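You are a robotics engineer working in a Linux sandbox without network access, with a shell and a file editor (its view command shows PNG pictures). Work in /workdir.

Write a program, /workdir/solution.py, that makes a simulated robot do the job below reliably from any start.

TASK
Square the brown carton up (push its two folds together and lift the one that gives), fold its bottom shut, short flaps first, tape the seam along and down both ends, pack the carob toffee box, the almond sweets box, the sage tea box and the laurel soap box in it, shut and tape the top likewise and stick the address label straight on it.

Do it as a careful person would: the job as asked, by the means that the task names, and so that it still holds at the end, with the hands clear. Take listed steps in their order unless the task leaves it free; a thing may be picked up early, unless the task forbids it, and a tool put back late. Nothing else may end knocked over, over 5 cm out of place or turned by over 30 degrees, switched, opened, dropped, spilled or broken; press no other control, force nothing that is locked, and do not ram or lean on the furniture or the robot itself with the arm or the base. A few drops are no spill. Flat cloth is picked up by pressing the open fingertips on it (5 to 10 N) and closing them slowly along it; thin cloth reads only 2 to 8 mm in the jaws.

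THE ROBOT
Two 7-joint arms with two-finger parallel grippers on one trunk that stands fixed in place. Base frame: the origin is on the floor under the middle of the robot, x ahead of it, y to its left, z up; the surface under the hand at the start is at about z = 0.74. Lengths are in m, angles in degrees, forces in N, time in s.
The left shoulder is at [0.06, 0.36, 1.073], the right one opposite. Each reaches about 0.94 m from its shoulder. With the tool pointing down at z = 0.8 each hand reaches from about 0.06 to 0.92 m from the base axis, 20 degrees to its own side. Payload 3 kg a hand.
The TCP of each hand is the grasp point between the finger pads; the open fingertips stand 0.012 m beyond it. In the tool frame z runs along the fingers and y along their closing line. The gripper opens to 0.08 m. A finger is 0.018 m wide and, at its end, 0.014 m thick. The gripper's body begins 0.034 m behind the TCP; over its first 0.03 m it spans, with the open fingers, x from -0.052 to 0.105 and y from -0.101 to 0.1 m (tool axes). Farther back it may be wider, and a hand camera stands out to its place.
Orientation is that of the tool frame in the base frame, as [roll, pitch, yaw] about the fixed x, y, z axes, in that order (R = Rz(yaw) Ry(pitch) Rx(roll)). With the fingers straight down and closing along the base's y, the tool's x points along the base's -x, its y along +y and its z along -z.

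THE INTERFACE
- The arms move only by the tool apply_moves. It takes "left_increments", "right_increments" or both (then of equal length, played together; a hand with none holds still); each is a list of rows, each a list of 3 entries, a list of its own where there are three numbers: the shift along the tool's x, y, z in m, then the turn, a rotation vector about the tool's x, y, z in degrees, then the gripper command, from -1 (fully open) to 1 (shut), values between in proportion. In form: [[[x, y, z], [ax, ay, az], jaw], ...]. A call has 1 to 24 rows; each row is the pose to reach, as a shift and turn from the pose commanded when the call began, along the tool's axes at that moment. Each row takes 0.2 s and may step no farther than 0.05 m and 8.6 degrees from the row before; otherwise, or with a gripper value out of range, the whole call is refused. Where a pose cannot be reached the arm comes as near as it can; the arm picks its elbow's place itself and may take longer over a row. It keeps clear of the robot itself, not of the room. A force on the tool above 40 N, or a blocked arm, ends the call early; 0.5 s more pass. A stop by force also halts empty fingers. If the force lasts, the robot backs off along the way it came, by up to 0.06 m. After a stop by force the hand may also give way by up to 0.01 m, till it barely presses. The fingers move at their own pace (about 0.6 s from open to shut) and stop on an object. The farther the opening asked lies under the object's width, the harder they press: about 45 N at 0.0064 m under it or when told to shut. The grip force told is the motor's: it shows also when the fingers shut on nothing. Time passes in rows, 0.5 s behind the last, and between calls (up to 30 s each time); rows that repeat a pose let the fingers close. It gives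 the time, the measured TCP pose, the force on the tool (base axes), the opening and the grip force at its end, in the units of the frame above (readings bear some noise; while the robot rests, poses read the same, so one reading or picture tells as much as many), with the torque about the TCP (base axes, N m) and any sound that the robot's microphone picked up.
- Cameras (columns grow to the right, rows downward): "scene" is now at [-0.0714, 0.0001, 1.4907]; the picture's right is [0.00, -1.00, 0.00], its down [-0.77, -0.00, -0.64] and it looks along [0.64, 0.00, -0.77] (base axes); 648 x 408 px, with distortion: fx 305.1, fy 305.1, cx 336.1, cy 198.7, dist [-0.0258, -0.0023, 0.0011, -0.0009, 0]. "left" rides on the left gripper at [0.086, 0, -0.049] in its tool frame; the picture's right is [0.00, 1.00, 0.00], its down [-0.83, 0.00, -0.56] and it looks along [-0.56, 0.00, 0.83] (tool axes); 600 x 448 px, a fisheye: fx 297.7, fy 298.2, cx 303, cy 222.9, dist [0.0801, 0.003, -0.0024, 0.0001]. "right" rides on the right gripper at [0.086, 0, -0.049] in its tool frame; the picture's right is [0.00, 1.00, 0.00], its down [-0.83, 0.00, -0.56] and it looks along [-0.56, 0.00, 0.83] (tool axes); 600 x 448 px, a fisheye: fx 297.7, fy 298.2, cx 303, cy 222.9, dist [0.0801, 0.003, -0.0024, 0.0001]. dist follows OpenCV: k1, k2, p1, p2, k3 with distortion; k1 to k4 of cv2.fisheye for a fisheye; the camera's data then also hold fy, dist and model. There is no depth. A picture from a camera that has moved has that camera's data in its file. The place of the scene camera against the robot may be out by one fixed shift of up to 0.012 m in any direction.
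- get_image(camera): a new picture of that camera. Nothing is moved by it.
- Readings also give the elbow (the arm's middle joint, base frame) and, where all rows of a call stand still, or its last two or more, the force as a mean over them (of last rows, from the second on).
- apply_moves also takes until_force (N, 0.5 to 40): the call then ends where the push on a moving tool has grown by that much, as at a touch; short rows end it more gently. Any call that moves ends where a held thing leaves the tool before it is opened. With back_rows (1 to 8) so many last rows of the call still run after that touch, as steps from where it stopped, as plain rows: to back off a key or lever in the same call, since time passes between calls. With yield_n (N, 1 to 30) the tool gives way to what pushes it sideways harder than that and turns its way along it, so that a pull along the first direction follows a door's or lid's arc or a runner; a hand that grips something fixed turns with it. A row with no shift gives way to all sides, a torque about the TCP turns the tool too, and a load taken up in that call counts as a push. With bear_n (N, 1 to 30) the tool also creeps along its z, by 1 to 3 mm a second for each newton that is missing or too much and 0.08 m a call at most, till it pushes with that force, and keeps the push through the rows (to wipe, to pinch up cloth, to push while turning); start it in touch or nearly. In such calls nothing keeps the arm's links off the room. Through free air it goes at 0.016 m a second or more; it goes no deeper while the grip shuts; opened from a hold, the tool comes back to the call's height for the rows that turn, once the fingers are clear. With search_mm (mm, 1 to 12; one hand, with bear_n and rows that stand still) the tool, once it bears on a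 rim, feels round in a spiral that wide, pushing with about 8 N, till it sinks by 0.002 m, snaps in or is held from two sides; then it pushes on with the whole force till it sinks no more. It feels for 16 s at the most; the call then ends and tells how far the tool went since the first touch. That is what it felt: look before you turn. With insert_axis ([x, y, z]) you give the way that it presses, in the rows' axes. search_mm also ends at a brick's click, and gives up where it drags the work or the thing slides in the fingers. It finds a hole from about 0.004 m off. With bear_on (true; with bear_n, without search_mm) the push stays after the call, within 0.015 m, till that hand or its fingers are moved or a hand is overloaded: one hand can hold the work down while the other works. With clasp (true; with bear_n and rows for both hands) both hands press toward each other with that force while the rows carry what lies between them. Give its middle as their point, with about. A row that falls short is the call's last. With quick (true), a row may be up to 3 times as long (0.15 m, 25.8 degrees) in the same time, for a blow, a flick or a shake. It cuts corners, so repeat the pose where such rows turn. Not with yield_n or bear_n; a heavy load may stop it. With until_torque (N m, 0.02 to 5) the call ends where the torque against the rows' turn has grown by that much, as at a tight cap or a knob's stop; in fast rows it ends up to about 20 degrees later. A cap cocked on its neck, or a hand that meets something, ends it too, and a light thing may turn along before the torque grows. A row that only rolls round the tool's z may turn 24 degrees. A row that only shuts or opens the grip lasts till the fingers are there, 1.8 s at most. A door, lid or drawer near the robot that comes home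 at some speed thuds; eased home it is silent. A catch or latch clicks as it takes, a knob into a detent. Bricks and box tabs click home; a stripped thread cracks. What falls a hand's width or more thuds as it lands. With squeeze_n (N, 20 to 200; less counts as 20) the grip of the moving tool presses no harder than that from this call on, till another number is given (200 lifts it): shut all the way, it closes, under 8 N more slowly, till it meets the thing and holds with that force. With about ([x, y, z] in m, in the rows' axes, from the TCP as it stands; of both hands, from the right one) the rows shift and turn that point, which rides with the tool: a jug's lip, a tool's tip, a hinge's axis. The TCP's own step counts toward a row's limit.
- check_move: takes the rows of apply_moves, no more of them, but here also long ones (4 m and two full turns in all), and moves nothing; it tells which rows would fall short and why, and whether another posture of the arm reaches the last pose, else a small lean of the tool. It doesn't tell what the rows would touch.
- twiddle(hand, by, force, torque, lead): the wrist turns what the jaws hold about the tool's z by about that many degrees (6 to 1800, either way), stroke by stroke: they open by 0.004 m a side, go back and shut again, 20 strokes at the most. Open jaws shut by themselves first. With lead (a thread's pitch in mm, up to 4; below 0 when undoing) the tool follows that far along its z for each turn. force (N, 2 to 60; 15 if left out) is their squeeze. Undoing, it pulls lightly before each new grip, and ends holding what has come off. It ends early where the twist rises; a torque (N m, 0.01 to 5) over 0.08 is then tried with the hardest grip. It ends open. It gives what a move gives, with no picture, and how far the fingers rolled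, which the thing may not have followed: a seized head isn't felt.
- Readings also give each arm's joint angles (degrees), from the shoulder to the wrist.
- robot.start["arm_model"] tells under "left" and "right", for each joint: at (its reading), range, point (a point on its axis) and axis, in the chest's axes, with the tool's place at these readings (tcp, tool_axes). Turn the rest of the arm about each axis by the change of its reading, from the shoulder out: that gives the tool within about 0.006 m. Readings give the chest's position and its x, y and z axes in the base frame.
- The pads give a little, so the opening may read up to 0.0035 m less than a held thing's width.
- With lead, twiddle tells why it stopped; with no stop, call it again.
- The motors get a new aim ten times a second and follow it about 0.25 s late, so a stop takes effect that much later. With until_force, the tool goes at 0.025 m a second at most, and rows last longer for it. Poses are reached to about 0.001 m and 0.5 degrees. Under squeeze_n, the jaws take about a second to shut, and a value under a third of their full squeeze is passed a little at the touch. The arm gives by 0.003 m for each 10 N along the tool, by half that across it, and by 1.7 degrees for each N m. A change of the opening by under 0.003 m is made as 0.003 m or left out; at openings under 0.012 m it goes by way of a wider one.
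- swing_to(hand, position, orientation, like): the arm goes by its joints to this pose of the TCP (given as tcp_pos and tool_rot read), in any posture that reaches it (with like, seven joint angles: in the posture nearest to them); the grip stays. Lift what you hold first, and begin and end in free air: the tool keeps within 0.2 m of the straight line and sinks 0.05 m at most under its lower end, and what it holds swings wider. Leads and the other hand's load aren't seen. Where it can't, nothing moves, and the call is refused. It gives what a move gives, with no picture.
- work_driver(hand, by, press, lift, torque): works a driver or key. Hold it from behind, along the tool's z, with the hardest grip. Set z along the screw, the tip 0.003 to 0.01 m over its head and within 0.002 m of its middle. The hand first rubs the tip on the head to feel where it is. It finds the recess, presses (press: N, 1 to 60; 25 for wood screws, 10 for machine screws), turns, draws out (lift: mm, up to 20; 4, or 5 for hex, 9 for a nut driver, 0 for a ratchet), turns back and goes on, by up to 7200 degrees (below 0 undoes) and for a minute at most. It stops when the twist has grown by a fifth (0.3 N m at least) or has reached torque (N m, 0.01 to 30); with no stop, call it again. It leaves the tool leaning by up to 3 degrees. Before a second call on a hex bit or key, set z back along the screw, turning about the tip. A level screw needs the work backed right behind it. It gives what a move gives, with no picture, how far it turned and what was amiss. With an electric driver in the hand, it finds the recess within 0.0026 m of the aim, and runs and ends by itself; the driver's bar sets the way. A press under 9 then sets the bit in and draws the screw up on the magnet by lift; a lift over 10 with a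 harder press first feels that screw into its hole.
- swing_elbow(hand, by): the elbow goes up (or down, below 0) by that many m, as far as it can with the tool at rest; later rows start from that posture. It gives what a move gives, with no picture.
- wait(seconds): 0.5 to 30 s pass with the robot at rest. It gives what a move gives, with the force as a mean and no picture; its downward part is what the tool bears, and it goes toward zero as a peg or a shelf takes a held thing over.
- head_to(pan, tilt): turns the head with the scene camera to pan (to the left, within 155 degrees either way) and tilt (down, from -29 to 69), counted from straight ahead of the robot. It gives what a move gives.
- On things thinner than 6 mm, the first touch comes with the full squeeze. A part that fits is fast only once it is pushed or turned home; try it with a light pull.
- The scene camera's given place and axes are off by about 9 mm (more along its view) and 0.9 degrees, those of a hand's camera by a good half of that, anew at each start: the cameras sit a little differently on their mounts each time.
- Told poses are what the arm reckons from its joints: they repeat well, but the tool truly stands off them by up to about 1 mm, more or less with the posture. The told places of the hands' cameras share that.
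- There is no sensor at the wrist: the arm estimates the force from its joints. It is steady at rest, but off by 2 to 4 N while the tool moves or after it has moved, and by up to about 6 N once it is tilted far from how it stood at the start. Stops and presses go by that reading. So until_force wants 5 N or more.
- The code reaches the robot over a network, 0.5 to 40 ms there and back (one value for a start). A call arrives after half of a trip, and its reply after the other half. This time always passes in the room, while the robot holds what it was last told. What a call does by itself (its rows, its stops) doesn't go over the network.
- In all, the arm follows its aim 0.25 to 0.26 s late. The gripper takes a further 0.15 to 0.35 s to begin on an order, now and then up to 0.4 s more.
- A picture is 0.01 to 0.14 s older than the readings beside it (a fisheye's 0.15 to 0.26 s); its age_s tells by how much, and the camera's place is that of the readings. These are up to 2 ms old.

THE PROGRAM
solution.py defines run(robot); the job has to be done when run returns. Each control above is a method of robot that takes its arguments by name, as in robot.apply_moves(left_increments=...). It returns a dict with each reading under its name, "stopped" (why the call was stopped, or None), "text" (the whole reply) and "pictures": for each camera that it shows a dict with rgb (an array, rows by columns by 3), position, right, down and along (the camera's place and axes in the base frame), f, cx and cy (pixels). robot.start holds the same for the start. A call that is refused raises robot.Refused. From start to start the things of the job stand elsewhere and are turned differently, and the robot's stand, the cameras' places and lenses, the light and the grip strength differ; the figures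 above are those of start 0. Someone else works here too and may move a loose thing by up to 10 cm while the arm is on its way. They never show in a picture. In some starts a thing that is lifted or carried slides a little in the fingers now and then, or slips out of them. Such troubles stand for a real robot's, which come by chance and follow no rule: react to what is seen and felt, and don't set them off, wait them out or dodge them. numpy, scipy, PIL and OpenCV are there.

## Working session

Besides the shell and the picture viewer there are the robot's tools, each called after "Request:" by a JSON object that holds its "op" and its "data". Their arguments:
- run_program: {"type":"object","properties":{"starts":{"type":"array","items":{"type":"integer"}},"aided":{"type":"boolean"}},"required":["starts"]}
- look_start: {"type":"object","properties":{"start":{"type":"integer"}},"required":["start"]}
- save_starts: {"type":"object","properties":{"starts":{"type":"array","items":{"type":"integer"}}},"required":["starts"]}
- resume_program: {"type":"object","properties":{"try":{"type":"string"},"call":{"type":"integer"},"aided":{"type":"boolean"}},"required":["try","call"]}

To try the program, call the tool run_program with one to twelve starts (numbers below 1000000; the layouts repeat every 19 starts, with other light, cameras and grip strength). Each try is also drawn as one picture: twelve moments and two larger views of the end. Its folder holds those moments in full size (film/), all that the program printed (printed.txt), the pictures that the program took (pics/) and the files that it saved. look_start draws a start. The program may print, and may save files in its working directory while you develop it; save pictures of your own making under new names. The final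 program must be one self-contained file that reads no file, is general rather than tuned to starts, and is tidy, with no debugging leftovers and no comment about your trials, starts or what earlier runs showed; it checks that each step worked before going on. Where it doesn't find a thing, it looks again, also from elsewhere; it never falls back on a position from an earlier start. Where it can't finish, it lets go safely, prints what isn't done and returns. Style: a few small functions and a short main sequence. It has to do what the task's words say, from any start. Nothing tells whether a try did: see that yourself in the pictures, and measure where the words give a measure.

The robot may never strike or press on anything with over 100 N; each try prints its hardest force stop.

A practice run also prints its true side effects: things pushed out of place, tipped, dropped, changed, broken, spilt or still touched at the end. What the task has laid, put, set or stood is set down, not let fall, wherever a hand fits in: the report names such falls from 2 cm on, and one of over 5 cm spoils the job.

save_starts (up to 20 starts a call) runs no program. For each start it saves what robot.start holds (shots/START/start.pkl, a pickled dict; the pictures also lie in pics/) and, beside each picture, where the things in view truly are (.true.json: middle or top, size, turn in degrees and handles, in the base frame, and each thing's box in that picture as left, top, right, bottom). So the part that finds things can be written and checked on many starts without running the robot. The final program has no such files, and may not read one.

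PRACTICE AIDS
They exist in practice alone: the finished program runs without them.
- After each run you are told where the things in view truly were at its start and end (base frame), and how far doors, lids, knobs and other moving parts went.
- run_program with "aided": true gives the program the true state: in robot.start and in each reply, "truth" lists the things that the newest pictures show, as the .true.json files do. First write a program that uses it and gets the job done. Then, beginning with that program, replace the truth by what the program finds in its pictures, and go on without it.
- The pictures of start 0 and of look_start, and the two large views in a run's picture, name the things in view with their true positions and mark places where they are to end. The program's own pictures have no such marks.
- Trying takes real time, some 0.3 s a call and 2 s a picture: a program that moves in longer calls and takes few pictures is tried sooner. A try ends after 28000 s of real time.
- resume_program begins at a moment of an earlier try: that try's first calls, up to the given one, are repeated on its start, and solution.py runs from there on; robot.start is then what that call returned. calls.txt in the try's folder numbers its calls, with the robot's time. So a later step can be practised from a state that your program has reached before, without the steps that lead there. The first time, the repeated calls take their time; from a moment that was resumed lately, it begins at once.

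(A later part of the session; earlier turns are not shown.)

```bash
cd /workdir; ls; wc -l src/*; cat lg.sh mk.sh
```

```text
__pycache__
exp
last.sh
lg.sh
mk.sh
pics
pics.sh
runs
shots
solution.py
src
start0
tmp
  133 src/arms.py
  145 src/camera.py
   55 src/dev.py
   54 src/devrun.py
  217 src/job.py
  218 src/layout.py
   83 src/motion.py
  133 src/reach.py
  120 src/scene.py
  125 src/sight.py
  226 src/strokes.py
 1509 total
#!/bin/bash
# lg.sh start [grep-v pattern] : log of the latest run of a start
cd /workdir; d=$(ls -d runs/*_start$1 | tail -1); sed -E "s/ [bflr][bt]-?0\.[0-9]//g; s/ (bw|rw)[0-9.]+//g; s/ apply//; s/0\.([0-9]{3})/.\1/g" $d/log.txt | grep -vE '^#[0-9]+ (pic|[0-9]+s (wait|head_))'
#!/bin/bash
# mk.sh [stop step] [state.pkl] -> dev solution.py
cd /workdir; cat src/{motion,reach,arms,strokes,camera,sight,layout,scene,job,dev,devrun}.py > solution.py
python3 - "$@" >> solution.py <<'PY'
import sys,base64,pickle
a=sys.argv[1:]; print('STOP =',(int(a[0]) or None) if a else None)
print('RESUME =',repr(base64.b64encode(open(a[1],'rb').read()).decode()) if len(a)>1 else None)
if len(a)>1: print('call',pickle.load(open(a[1],'rb'))['call'],file=sys.stderr)
PY
[ -n "$EXTRA" ] && cat $EXTRA >> solution.py
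python3 -m py_compile solution.py && python3 -m pyflakes solution.py 2>/dev/null | head
```

```bash
cd /workdir; cat src/job.py src/scene.py
```

```text
CARRY = 0.97
BOTTOM_UP, TOP_UP = partial(standing, ON_FLAPS, 0), partial(standing, ON_BOTTOM, 90)
UPRIGHT, SPLAYED, HALF_SHUT, FOLDED, SHUT = (0, 0, 0, 0), (-48, 0, -48, 0), (-46, 55, -46, 55), (44, 86, 44, 86), (90, 90, 90, 90)


def check(worked, trouble):
    if not worked:
        raise Failed(trouble)


def insist(step, scene, *given):
    """Makes a step, and makes it again after a mishap."""
    for tries_left in (2, 1, 0):
        try:
            return step(scene, *given)
        except Failed as trouble:
            check(tries_left, str(trouble))
            print(f"{trouble}; trying again")
            scene.arms.back_off()


def free_box(scene, name):
    """Slides a box away from whatever leaves the hand no room to take it."""
    arms = scene.arms
    for _ in range(3):
        if grip_room(blocks_without(arms, name), scene.places[name]) > 0.008:
            return
        shift, yaws = choose_nudge(arms, scene.table, name, scene.places[name])
        ways = [(hand, yaw) for hand in HANDS for yaw in yaws]
        hand, yaw = ways[scene.at_thing(name, lambda: [nudging(hand, scene.places[name], shift, yaw) for hand, yaw in ways])]
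        arms.play(nudging(hand, scene.places[name], shift, yaw))
        arms.settle()
        scene.find(name, scene.view(hand))


def take_box(scene, name, goal):
    """Picks a box up, if possible so that the hand can go straight on to a goal; tells which hand has it."""
    def picking(hand, k):
        grip = box_grips(scene.places[name])[k]
        return grasping(hand, grip, 0.078) + lifting(hand, grip, CARRY)

    arms = scene.arms
    free_box(scene, name)
    ways = [(hand, k, lowering(hand, goal, CARRY)) for hand in HANDS for k in (0, 1)]
    if not any(arms.plan(picking(hand, k) + rest, [name, "carton"])[0] > 0 for hand, k, rest in ways):
        ways = [(hand, k, []) for hand, k, rest in ways]
    hand, k, _ = ways[scene.at_thing(name, lambda: [picking(hand, k) + rest for hand, k, rest in ways])]
    arms.play(picking(hand, k), squeeze_n=20)
    check(abs(arms.width(hand) - BOXES[name][1]) < 0.006, f"the {name} is not in the hand")
    del arms.blocks[name]
    return hand


def park_box(scene, name, needed):
    arms = scene.arms
    spots = parking_spots(arms, scene.table, name, needed, scene.bench)
    spot = next((B for B in spots[:30] if arms.plan(lowering("left", box_grips(B)[1], CARRY), [name])[0] > 0), None)
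    check(spot is not None, f"there is no room for the {name}")
    goal = box_grips(spot)[1]
    hand = take_box(scene, name, goal)
    arms.ready(lowering(hand, goal, CARRY))
    arms.play(lowering(hand, goal, CARRY) + releasing(hand, goal, 0.078, 0.89))
    arms.settle()
    scene.places[name] = spot
    scene.find(name, scene.view(hand))


def clear_boxes(scene, route):
    needed = needed_room(route, scene.bench)
    for name in sorted(BOXES, key=lambda name: -grip_room(blocks_without(scene.arms, name), scene.places[name])):
        if clearance(needed, scene.arms.blocks[name]) < 0.015:
            insist(park_box, scene, name, needed)


def lay_out(scene):
    """Makes room, and drags the flat carton to where both hands can work on it."""
    arms = scene.arms
    scene.bench = choose_bench(arms, scene.table, scene.places)
    goal = choose_opening(arms, scene.table, scene.carton, scene.bench)
    route = [scene.carton]
    for _ in range(7):
        if not close(scene.carton, route[0], 0.03, 10) or len(route) == 1:
            route = [scene.carton] if close(scene.carton, goal, 0.012, 4) else choose_route(arms, scene.table, scene.carton, goal)
            clear_boxes(scene, route)
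        if len(route) == 1:
            return
        route = route[1:]
        arms.play(scene.at_carton(lambda: drags(scene.carton, route[0])))
        arms.settle()
        scene.expect(route[0], lying, 2)
        scene.look()
    raise Failed("the carton does not follow the hands")


def square_up(scene):
    for _ in range(5):
        if scene.angles[0] > 63:
            return
        flat = scene.angles[0] < 15
        scene.arms.play(scene.at_carton(lambda: [opening(scene.carton) if flat else overbending(scene.carton, scene.angles[0])]))
        scene.arms.settle()
        scene.expect(scene.carton, lying, 24 if flat else 76)
        scene.look([2], [24], [50])
    raise Failed("the carton does not stay square")


def rim(scene):
    return at_level(scene.carton, BOTTOM_RIM if scene.shape is BOTTOM_UP else TOP_RIM)


def work(scene, course, shape, angles, F=None, **given):
    """Goes through a course on the carton and sees that it leaves the carton as it should."""
    scene.arms.play(scene.at_carton(lambda: [course()]), **given)
    scene.arms.settle()
    scene.expect(scene.carton if F is None else F, shape, *angles)
    scene.look()


def bring_to_bench(scene):
    for _ in range(3):
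        if close(scene.carton, scene.bench, 0.012, 4):
            return
        work(scene, lambda: both(carrying, rim(scene), at_level(scene.bench, rim(scene)[2, 3])), scene.shape, scene.angles, scene.bench, squeeze_n=20)
    raise Failed("the carton does not follow the hands")


def stand_up(scene):
    work(scene, lambda: standing_up(scene.carton, scene.angles[0]), BOTTOM_UP, (90, *UPRIGHT))
    bring_to_bench(scene)


def turn_over(scene):
    work(scene, lambda: tipping(scene.carton, 0), on_end, ())
    work(scene, lambda: tipping(scene.carton, 1), TOP_UP, (90, *UPRIGHT))
    bring_to_bench(scene)


def splay(scene):
    work(scene, lambda: both(splaying, rim(scene)), scene.shape, (90, *SPLAYED))


def fold_flaps(scene):
    dip = 0.014 if scene.shape is BOTTOM_UP else 0.011
    work(scene, lambda: both(short_folding, rim(scene), dip), scene.shape, (90, *HALF_SHUT))
    work(scene, lambda: long_folding(rim(scene)), scene.shape, (90, *FOLDED))


def take_gun(scene):
    def course():
        grip = scene.places["tape gun"] @ GRIP
        return grasping("right", grip, 0.045) + lifting("right", grip, 1.05)

    arms = scene.arms
    scene.at_thing("tape gun", lambda: [course()])
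    arms.play(course(), squeeze_n=200)
    check(arms.width("right") > 0.018, "the tape gun is not in the hand")
    arms.links["right"].load = gun_balls()
    del arms.blocks["tape gun"]


def return_gun(scene):
    arms, grip = scene.arms, hovering(scene.places["tape gun"] @ GRIP, 0.001)
    arms.ready(lowering("right", grip, CARRY))
    arms.play(lowering("right", grip, CARRY) + releasing("right", grip, 0.05, 0.89))
    arms.links["right"].load = HAND_BALLS
    arms.settle()
    scene.find("tape gun", scene.view("right"))


def tape(scene):
    arms = scene.arms
    insist(take_gun, scene)
    scene.at_carton(lambda: [sum(taping(rim(scene)).values(), [])])
    for stage, steps in taping(rim(scene)).items():
        arms.play(steps)
    scene.expect(scene.carton, scene.shape, 90, *SHUT)
    return_gun(scene)
    scene.look()


def pack_box(scene, name, end, under):
    def goal():
        return at_level(scene.carton, max(0.8, TABLE + 0.01 + under + BOXES[name][2])) @ pose([end * 0.042, 0, 0], aim(-Z, -end * X))

    hand = take_box(scene, name, goal())
    scene.arms.play(scene.at_carton(lambda: [lowering(hand, goal(), CARRY) + releasing(hand, goal(), 0.062, CARRY)]))


def pack(scene):
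    stacks = {1: 0, -1: 0}
    for name, end in zip(BOXES, (1, -1, -1, 1)):
        insist(pack_box, scene, name, end, stacks[end])
        stacks[end] += BOXES[name][2]


def stick_label(scene):
    def sticking_courses(hand, side):
        frames = [rim(scene) @ level(0, n, 0.002, yaw) for n in (0.036, -0.036) for yaw in (0, 180)]
        return [sticking(hand, F, side) for F in frames]

    arms = scene.arms
    ways = [(hand, side) for hand in HANDS for side in (1, -1)]
    ways = [(hand, side) for hand, side in ways if any(arms.plan(steps, ["carton"])[0] > 0 for steps in sticking_courses(hand, side))]
    hand, side = ways[scene.at_thing("label", lambda: [peeling(hand, scene.places["label"], side) for hand, side in ways])]
    arms.play(peeling(hand, scene.places["label"], side), squeeze_n=20)
    arms.play(scene.at_carton(lambda: sticking_courses(hand, side)))


def look_around(scene):
    scene.survey()
    scene.calibrate()
    scene.survey()


STEPS = [look_around, lay_out, square_up, stand_up, splay, fold_flaps, tape, turn_over, splay, pack, fold_flaps, tape, stick_label]


HOME = both(lambda hand: way(hand, FAST, pose([0.48, -SIDE[hand] * 0.46, 1.16], aim(-Z, -X))))
AHEAD = (-5, 52)


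def close(A, B, distance=0.015, angle=6):
    return all(np.less(gap(A, B), (distance, angle)))


def alike(T, other):
    """Of a level pose and the same turned half round, the one that is more like another."""
    return T if T[:3, 0] @ other[:3, 0] > 0 else T @ level(0, 0, 0, 180)


class Scene:
    """What the cameras have shown of the table and the things on it."""

    def __init__(self, arms):
        self.arms, self.places, self.gaze = arms, {}, None
        self.mounts = {camera: np.eye(4) for camera in CAMERAS}
        self.table = self.bench = self.carton = self.shape = self.angles = None

    def view(self, camera, gaze=AHEAD):
        robot = self.arms.robot
        if camera == "scene" and gaze != self.gaze:
            robot.head_to(pan=gaze[0], tilt=gaze[1])
            robot.wait(seconds=0.5)
            self.gaze = gaze
        return View(robot.get_image(camera=camera)["pictures"][camera], camera, self.mounts[camera])

    def views_around(self):
        """Views of the table, each from somewhere else."""
        yield self.view("scene")
        self.arms.ready(HOME)
        for gaze in (AHEAD, (20, 50), (-30, 50), (-5, 65)):
            yield self.view("scene", gaze)
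        for hand, x, y in (("left", 0.42, 0.15), ("left", 0.62, 0.2), ("right", 0.45, -0.2), ("right", 0.45, -0.5)):
            steps = way(hand, FAST, pose([x, y, 1.1], aim(-Z, -X)))
            if self.arms.plan(steps)[0] > 0:
                self.arms.ready(steps)
                yield self.view(hand)

    def seek(self, name, finder, *views):
        for view in chain(views, self.views_around()):
            found = finder(view)
            if found is not None:
                return found
        raise Failed(f"the {name} is nowhere to be seen")

    def note(self, name, T):
        self.places[name] = alike(T, self.places.get(name, T)) if name in BOXES else T
        self.arms.blocks[name] = blocks_of(name, T)

    def find(self, name, *views):
        self.note(name, self.seek(name, FINDERS[name], *views))

    def survey(self):
        self.arms.ready(HOME)
        view = self.view("scene")
        self.table = self.seek("table", find_table, view)
        leaflet = find_leaflet(view, self.table)
        if leaflet is not None:
            self.note("leaflet", leaflet)
        for name in FINDERS:
            self.find(name, view)
        self.expect(self.seek("carton", lambda view: find_flat([view]), view), lying, 2)

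    def calibrate(self):
        """Each hand looks at the boxes from four sides."""
        middle, views = np.mean([self.places[name][:3, 3] for name in BOXES], 0), [self.view("scene")]
        for hand in HANDS:
            inward = bearing(self.arms.links[hand].points[1] - middle)
            for roll, height in ((45, 1.06), (-15, 0.94), (-75, 1.06), (-135, 0.94), (-45, 1.0)):
                steps = way(hand, FAST, pose([*middle[:2], height], aim(-Z, turn(Z, inward - SIDE[hand] * roll)[:, 0])))
                if self.arms.plan(steps)[0] > 0:
                    self.arms.ready(steps)
                    views.append(self.view(hand))
            self.arms.ready(HOME)
        self.mounts = camera_mounts(views, self.places)

    def expect(self, F, shape, *angles):
        """Takes note of where and how the carton is, or should now be."""
        self.carton, self.shape, self.angles = at_level(F, TABLE), shape, angles
        self.arms.blocks["carton"] = [block_around(F, shape(*F[:2, 3], bearing(F[:, 0]), *angles))]

    def look(self, *others):
        """Measures the carton with all cameras; it may have other angles than expected, or have been moved."""
        place, spread = np.r_[self.carton[:2, 3], bearing(self.carton[:, 0])], [0.03, 0.03, 8, 10, 15, 15, 15, 15][:3 + len(self.angles)]
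        for attempt in range(2):
            views = [self.view(camera) for camera in CAMERAS]
            values, share = max((fit_carton(views, self.shape, np.r_[place, angles], spread) for angles in (self.angles, *others)), key=lambda found: found[1])
            if share < 0.6:
                aside = [np.r_[place + [x, y, 0], angles] for x in (-0.07, 0, 0.07) for y in (-0.07, 0, 0.07) for angles in (self.angles, *others)]
                guess = max((fit_carton(views[2:], self.shape, guess, spread) for guess in aside), key=lambda found: found[1])[0]
                values, share = fit_carton(views, self.shape, guess, spread)
            if share >= 0.6:
                return self.expect(level(*values[:2], TABLE, values[2]), self.shape, *values[3:])
            self.arms.withdraw()
        raise Failed("the carton does not look as it should")

    def at_carton(self, courses):
        """Takes the hands to the start of a course on the carton and looks from there; gives the course for what was seen."""
        for _ in range(4):
            before, chosen = self.carton, self.arms.ready(*courses(), touched=["carton"])
            self.look()
            if close(before, self.carton):
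                return courses()[chosen]
        raise Failed("the carton does not stay in its place")

    def at_thing(self, name, courses):
        """Takes a hand to the start of a course on a thing and looks at that from there; tells which course it is."""
        for _ in range(4):
            before, chosen = self.places[name], self.arms.ready(*courses(), touched=[name, "carton"])
            hand = next(h for h in HANDS if h in courses()[chosen][0])
            start = self.arms.aimed[hand]
            self.find(name, self.view(hand))
            if close(before, self.places[name], 0.02, 10) and close(start, self.arms.aimed[hand]):
                return chosen
        raise Failed(f"the {name} does not stay in its place")
```

```bash
cd /workdir; cat src/motion.py src/reach.py src/arms.py
```

```text
from functools import partial
from itertools import chain, groupby

import cv2
import numpy as np
from scipy.spatial.transform import Rotation

HANDS = ("left", "right")
SIDE = {"left": -1, "right": 1}
X, Y, Z = np.eye(3)
TABLE = 0.74
TIP, FINGER = 0.012, 0.009
LONG, WIDE, HIGH, FLAP, CARD = 0.102, 0.077, 0.091, 0.075, 0.004


class Failed(Exception):
    """A step of the job did not work."""


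def unit(v):
    v = np.asarray(v, float)
    return v / np.linalg.norm(v)


def turn(axis, degrees):
    return Rotation.from_rotvec(unit(axis) * np.radians(degrees)).as_matrix()


def pose(position, rotation=None):
    T = np.eye(4)
    T[:3, 3] = position
    if rotation is not None:
        T[:3, :3] = rotation
    return T


def level(x, y, z, yaw):
    return pose([x, y, z], turn(Z, yaw))


def bearing(v):
    return np.degrees(np.arctan2(v[1], v[0]))


def aim(fingers, camera):
    """Tool rotation with the fingers along one direction and the camera toward another."""
    z = unit(fingers)
    x = unit(np.asarray(camera, float) - z * np.dot(camera, z))
    return np.column_stack([x, np.cross(z, x), z])


def shifted(T, shift):
    return pose(T[:3, 3] + shift, T[:3, :3])


def turned(T, point, axis, degrees):
    R = turn(axis, degrees)
    return pose(point + R @ (T[:3, 3] - point), R @ T[:3, :3])


def tool_at(point, R, offset=(0, 0, TIP)):
    """Pose that brings a point of the tool (the fingertips, if not given) to a place."""
    return pose(np.asarray(point, float) - R @ np.asarray(offset, float), R)


def gap(A, B):
    """Distance in m and angle in degrees between two poses."""
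    angle = Rotation.from_matrix(A[:3, :3].T @ B[:3, :3]).magnitude()
    return np.linalg.norm(A[:3, 3] - B[:3, 3]), np.degrees(angle)


def blend(A, B, share):
    spin = Rotation.from_matrix(A[:3, :3].T @ B[:3, :3]).as_rotvec()
    return pose(A[:3, 3] + share * (B[:3, 3] - A[:3, 3]),
                A[:3, :3] @ Rotation.from_rotvec(spin * share).as_matrix())


def leg(A, B, count):
    return [blend(A, B, (k + 1) / count) for k in range(count)]


def placed(T, points):
    return np.asarray(points, float) @ T[:3, :3].T + T[:3, 3]


def clearance(balls, blocks):
    """Least distance of balls (x, y, z, radius along the last axis) from blocks (pose, half sizes)."""
    least = np.full(balls.shape[:-2], 1.0)
    for place, half in blocks:
        over = np.abs((balls[..., :3] - place[:3, 3]) @ place[:3, :3]) - half
        distance = np.linalg.norm(np.maximum(over, 0), axis=-1) + np.minimum(over.max(-1), 0)
        least = np.minimum(least, (distance - balls[..., 3]).min(-1))
    return least


def apart(one, other):
    """Least distance between two sets of balls."""
    distance = np.linalg.norm(one[..., :, None, :3] - other[..., None, :, :3], axis=-1)
    return (distance - one[..., :, None, 3] - other[..., None, :, 3]).min((-1, -2))


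HAND_BALLS = np.array([[0, y, -0.058, 0.03] for y in (-0.072, -0.025, 0.025, 0.072)]
                      + [[0, -0.072, -0.085, 0.03], [0, 0.072, -0.085, 0.03], [0, -0.07, -0.13, 0.028],
                         [-0.032, 0, -0.061, 0.025], [0.094, 0, -0.064, 0.023], [0, -0.03, -0.008, 0.02], [0, 0.03, -0.008, 0.02]])
WRIST_BALLS = np.array([[0, 0, -0.24, 0.052], [0, 0, -0.185, 0.05], [0, 0, -0.13, 0.047]])
ROOM = [(pose([0.6, 0, TABLE - 0.1]), np.array([0.4, 1.0, 0.1])), (pose([-0.15, 0, 1.0]), np.array([0.1, 0.15, 0.6]))]


def carried(balls, p, R):
    """Balls given in the tool's frame, for many tool poses."""
    centres = p[:, None] + balls[:, :3] @ R.transpose(0, 2, 1)
    return np.concatenate([centres, np.broadcast_to(balls[:, 3:], (len(p), len(balls), 1))], -1)


class Linkage:
    """Kinematics of one arm, for many postures at once."""

    def __init__(self, start, hand):
        model = start["arm_model"][hand]
        chest = pose(start["chest position"], np.array(start["chest axes"]).T)
        self.zero = np.array(model["at"], float)
        self.limits = np.array(model["range"], float).T
        self.axes = np.array([unit(chest[:3, :3] @ a) for a in model["axis"]])
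        self.points = np.array(model["point"]) @ chest[:3, :3].T + chest[:3, 3]
        self.tool = chest @ pose(model["tcp"], Rotation.from_matrix(np.array(model["tool_axes"]).T).as_matrix())
        self.cross = np.array([np.cross(np.eye(3), a) for a in self.axes])
        self.side = SIDE[hand]
        self.load = HAND_BALLS

    def forward(self, q):
        """Tool position, tool rotation, and each joint's axis and point."""
        angle = np.radians(q - self.zero)[..., None, None]
        spins = np.eye(3) + np.sin(angle) * self.cross + (1 - np.cos(angle)) * (self.cross @ self.cross)
        R, t, axes, points = np.tile(np.eye(3), (len(q), 1, 1)), np.zeros((len(q), 3)), [], []
        for i in range(7):
            axes.append(R @ self.axes[i])
            points.append(R @ self.points[i] + t)
            R = R @ spins[:, i]
            t = points[-1] - R @ self.points[i]
        return R @ self.tool[:3, 3] + t, R @ self.tool[:3, :3], np.stack(axes, 1), np.stack(points, 1)

    def toward(self, q, T, rounds):
        """Least joint motion toward a tool pose, as the arm makes it; also what is left of the way."""
        for _ in range(rounds):
            p, R, axes, points = self.forward(q)
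            miss = np.hstack([T[:3, 3] - p, Rotation.from_matrix(T[:3, :3] @ R.transpose(0, 2, 1)).as_rotvec()])
            J = np.concatenate([np.cross(axes, p[:, None] - points), axes], 2)
            step = J @ np.linalg.solve(J.transpose(0, 2, 1) @ J + 1e-4 * np.eye(6), miss[..., None])
            step = np.degrees(step[..., 0])
            q = np.clip(q + step * np.minimum(1, 15 / (np.abs(step).max(1, keepdims=True) + 1e-9)), *self.limits)
        return q, np.linalg.norm(miss * [1, 1, 1, 0.2, 0.2, 0.2], axis=1)

    def balls(self, q):
        """Balls that wrap the arm (the first 11), the hand and its load."""
        p, R, axes, points = self.forward(q.reshape(-1, 7))
        shoulder, elbow, wrist = points[:, 1], points[:, 3], points[:, 4]
        bulge = 0.065 * self.side * axes[:, 5]
        parts = [(shoulder + s * (elbow - shoulder), 0.08) for s in (0, 0.5, 1)]
        parts += [(elbow + s * (wrist - elbow), 0.065) for s in (0.25, 0.5, 1)]
        parts += [(elbow + s * (wrist - elbow) + bulge, 0.05) for s in (0.75, 1)]
        arm = np.stack([np.column_stack([c, np.full(len(p), r)]) for c, r in parts], 1)
        return np.concatenate([arm, carried(np.vstack([WRIST_BALLS, self.load]), p, R)], 1).reshape(*q.shape[:-1], -1, 4)

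    def clear(self, q, blocks):
        """Mark for the room left around postures: above 0 is safe, 1 is ample."""
        balls = self.balls(q)
        arm, hand = balls[..., :11, :], balls[..., 11:, :]
        return np.min([clearance(arm, ROOM + blocks) / 0.04, clearance(hand, blocks) / 0.02, apart(arm[..., :3, :], hand) / 0.03], 0)

    def follow(self, q, path, blocks):
        """Postures at a path's poses from each first posture, and a mark for each."""
        track, mark = [q], np.ones(len(q))
        for A, B in zip(path, path[1:]):
            distance, angle = gap(A, B)
            count = int(np.ceil(max(distance / 0.03, angle / 6) - 1e-3))
            for i in range(count):
                before = q
                q, miss = self.toward(q, blend(A, B, (i + 1) / count), 3)
                room = np.minimum(q - self.limits[0], self.limits[1] - q).min(1)
                mark = np.min([mark, (room - 1) / 15, 1 - miss / 0.002, self.clear(q, blocks), 2 - np.abs(q - before).max(1) / 18], 0)
            track.append(q)
        return np.stack(track, 1), mark

    def postures(self, T, count=150):
        """Postures of all kinds that put the tool at a pose."""
        low, high = [-100, -50, -100, 60, -160, 0, -205], [100, 70, 100, 165, 160, 130, 115]
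        q, miss = self.toward(np.random.default_rng(0).uniform(low, high, (count, 7)), T, 30)
        q = q[(miss <= max(0.001, miss.min())) & ((np.abs(q[:, 2]) < 120) | (miss == miss.min()))]
        return q[np.unique(np.round(q / [20, 999, 20, 999, 60, 999, 90]), axis=0, return_index=True)[1]]

    def raised(self, T):
        """The pose above another from which a swing cannot bring the hand or its load down on anything."""
        wide = (np.linalg.norm(self.load[:, :2], axis=1) + self.load[:, 3]).max()
        out = (T[:3, 3] - 0.2 * T[:3, 2] - self.points[1]) * (X + Y)
        return shifted(T, max(0.0, 1.02 + wide - T[2, 3]) * Z + max(0.0, 0.33 - np.linalg.norm(out)) * unit(out))

    def options(self, now, path, blocks, passed, anew):
        """Ways to the start of a path (straight, overhead, then swings) and tracks along it, with marks and costs."""
        p, R = self.forward(now[None])[:2]
        here, first = pose(p[0], R[0]), path[0]
        up, over = self.raised(here), self.raised(first)
        ways, marks = self.follow(now[None], [here] + leg(here, first, 14), blocks)
        costs = np.zeros(1)
        if anew:
            rise, risen = self.follow(now[None], [here] + leg(here, up, 3), blocks)
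            high, mark = self.follow(rise[:, -1], [up] + leg(up, over, 8) + leg(over, first, 3), blocks)
            q = self.postures(first)
            down, lowered = self.follow(q, [first] + leg(first, over, 3), blocks)
            across = rise[0, -1] + np.linspace(0, 1, 9)[1:-1, None] * (down[:, -1:] - rise[0, -1])
            swung = np.concatenate([np.repeat(rise, len(q), 0), across, down[:, ::-1]], 1)
            ways, marks = np.vstack([ways, np.hstack([rise, high[:, 1:]]), swung]), np.r_[marks, np.minimum(np.r_[mark, lowered], risen)]
            costs = np.r_[0, 0.03, 0.12 + 0.0003 * np.abs(q - now).sum(1)]
        tracks, followed = self.follow(ways[:, -1], path, blocks)
        marks = np.min([marks, followed, self.clear(ways[:, 1:], blocks + passed).min(1)], 0)
        elbows = self.forward(tracks.reshape(-1, 7))[3][:, 3, 2].reshape(len(tracks), -1)
        return ways, tracks, marks, costs + 0.001 * np.abs(tracks[:, 0, 2]) + 3 * np.maximum(0, 1.22 - elbows.min(1))


class Arms:
    """Moves the hands through courses: lists of steps, each with base-frame poses, a pace and jaw openings."""

    def __init__(self, robot):
        self.robot = robot
        self.reading = robot.wait(seconds=0.5)
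        self.aimed = {h: self.at(h) for h in HANDS}
        self.opening = {h: 0.08 for h in HANDS}
        self.links = {h: Linkage(robot.start, h) for h in HANDS}
        self.blocks = {}
        self.heard = ""

    def at(self, hand):
        R = Rotation.from_euler("xyz", self.reading[hand + "_tool_rot"], degrees=True)
        return pose(self.reading[hand + "_tcp_pos"], R.as_matrix())

    def width(self, hand):
        return self.reading[hand + "_gripper_width"]

    def force(self, hand):
        return np.array(self.reading[hand + "_force"])

    def joints(self, hand):
        return np.array(self.reading[hand + "_joint angles"])

    def rows(self, hand, path):
        jaw = float(np.clip(1 - self.opening[hand] / 0.04, -1, 1))
        steps = np.linalg.inv(self.aimed[hand]) @ np.array(path)
        return [[s[:3, 3].tolist(), Rotation.from_matrix(s[:3, :3]).as_rotvec(degrees=True).tolist(), jaw] for s in steps]

    def fill(self, steps, pace):
        """Cuts the legs between steps into rows."""
        paths = {h: [self.aimed[h]] for h in HANDS if any(h in step for step in steps)}
        for step in steps:
            gaps = [gap(paths[h][-1], step[h]) for h in paths if h in step]
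            count = int(np.ceil(max(1e-3, *(max(d / pace, a / min(8, 500 * pace)) for d, a in gaps))))
            for h, path in paths.items():
                path += leg(path[-1], step.get(h, path[-1]), count)
        return {h: path[1:] for h, path in paths.items()}

    def move(self, paths, **given):
        """One call of rows; gives the reason why it did not go through, if any."""
        self.reading = self.robot.apply_moves(**{h + "_increments": self.rows(h, path) for h, path in paths.items()}, **given)
        self.heard += self.reading.get("heard") or ""
        gaps = np.array([gap(self.at(h), path[-1]) for h, path in paths.items()])
        stopped = self.reading["stopped"] or ("fell short" if (gaps > [0.018, 6]).any() else None)
        self.aimed.update({h: self.at(h) for h in HANDS} if stopped else {h: path[-1] for h, path in paths.items()})
        return stopped

    def play(self, steps, **given):
        """Goes through a course, which has to go through."""
        for (pace, jaws), alike in groupby(steps, lambda step: (step["pace"], step["jaws"])):
            self.opening.update(jaws)
            paths = self.fill(list(alike), pace)
            for first in range(0, len(next(iter(paths.values()))), 24):
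                stopped = self.move({h: path[first:first + 24] for h, path in paths.items()}, **given)
                if stopped:
                    raise Failed(f"a move was stopped ({stopped})")

    def settle(self):
        """Waits till the hands, which touch nothing, stand still, and counts on from where they are."""
        self.reading = self.robot.wait(seconds=0.5)
        self.aimed = {h: self.at(h) for h in HANDS}

    def options(self, hand, steps, touched):
        """A hand's best ways into a course."""
        link, given = self.links[hand], [step[hand] for step in steps if hand in step]
        path = [given[0] if given else self.aimed[hand]]
        for step in steps:
            path.append(step.get(hand, path[-1]))
        blocks, passed = ([b for name, some in self.blocks.items() if (name in touched) == which for b in some] for which in (False, True))
        ways, tracks, marks, costs = link.options(self.joints(hand), path[1:], blocks, passed, given)
        keep = np.argsort(costs - np.minimum(marks, 0.6))[:24]
        return dict(kinds=keep, postures=ways[keep, -4], ways=link.balls(ways[keep]), tracks=link.balls(tracks[keep]),
                    marks=marks[keep] if given else np.ones(1), costs=costs[keep])

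    def plan(self, steps, touched=(), margin=0):
        """Worth of a course (above 0 if it is safe), and how and in which order the hands get to its start."""
        left, right = (self.options(h, steps, touched) for h in HANDS)
        lw, rw = left["ways"][:, None], right["ways"][None]
        orders = [np.minimum(apart(lw[:, :, 1:], rw[:, :, :1]), apart(lw[:, :, -1:], rw[:, :, 1:])).min(-1),
                  np.minimum(apart(lw[:, :, :1], rw[:, :, 1:]), apart(lw[:, :, 1:], rw[:, :, -1:])).min(-1)]
        between = np.minimum(apart(left["tracks"][:, None], right["tracks"][None]).min(-1) + 0.01, np.max(orders, 0)) / 0.04
        marks = np.minimum(np.minimum.outer(left["marks"], right["marks"]), between) - margin
        worth = np.where(marks > 0, 3 + np.minimum(marks, 0.5) + 0.15 * marks - np.add.outer(left["costs"], right["costs"]), marks)
        i, j = np.unravel_index(worth.argmax(), worth.shape)
        entries = [(h, found["kinds"][k], found["postures"][k]) for h, found, k in zip(HANDS, (left, right), (i, j))]
        return worth[i, j], entries if orders[0][i, j] >= orders[1][i, j] else entries[::-1]

    def ready(self, *courses, touched=()):
        """Brings the hands to the start of the best of some courses, in postures that can follow all of it; tells which that is."""
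        for attempt in range(4):
            plans = [self.plan(steps, touched) for steps in courses]
            best = int(np.argmax([worth for worth, _ in plans]))
            starts = {h: step[h] for step in courses[best][::-1] for h in HANDS if h in step}
            if plans[best][0] > 0 and all(self.enter(h, starts[h], kind, q) for h, kind, q in plans[best][1] if h in starts):
                self.settle()
                return best
            self.withdraw(attempt)
        raise Failed("the arms find no way to their next place")

    def enter(self, hand, T, kind, posture):
        """Takes a hand to a pose: straight (kind 0), overhead (1) or by a swing into a posture."""
        up, over = (self.links[hand].raised(end) for end in (self.aimed[hand], T))
        if kind > 1:
            self.play(way(hand, FAST, up))
            angles = Rotation.from_matrix(over[:3, :3]).as_euler("xyz", degrees=True)
            try:
                self.reading = self.robot.swing_to(hand=hand, position=over[:3, 3].tolist(), orientation=angles.tolist(), like=posture.tolist())
            except self.robot.Refused:
                return False
            self.aimed[hand] = self.at(hand)
        self.play(way(hand, FAST, *([up, over, T] if kind == 1 else [T])))
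        return True

    def back_off(self):
        """Hands that are low down go straight up."""
        for h in HANDS:
            if self.aimed[h][2, 3] < 0.95:
                self.move(self.fill(way(h, EASY, hovering(self.aimed[h], 0.08)), EASY))
        self.settle()

    def withdraw(self, variant=0):
        """Both hands go up and out to their own sides, as far as they can without turning."""
        for h in HANDS:
            up = self.links[h].raised(self.aimed[h])
            side = pose([0.52 - 0.05 * (variant % 2), -SIDE[h] * (0.4 - 0.06 * variant), up[2, 3] + 0.02 * variant], up[:3, :3])
            for path in ([up, side], [up, blend(up, side, 0.5)], [up]):
                if self.links[h].follow(self.joints(h)[None], [self.aimed[h]] + path, [])[1][0] > -0.2:
                    self.play(way(h, FAST, *path))
                    break
```

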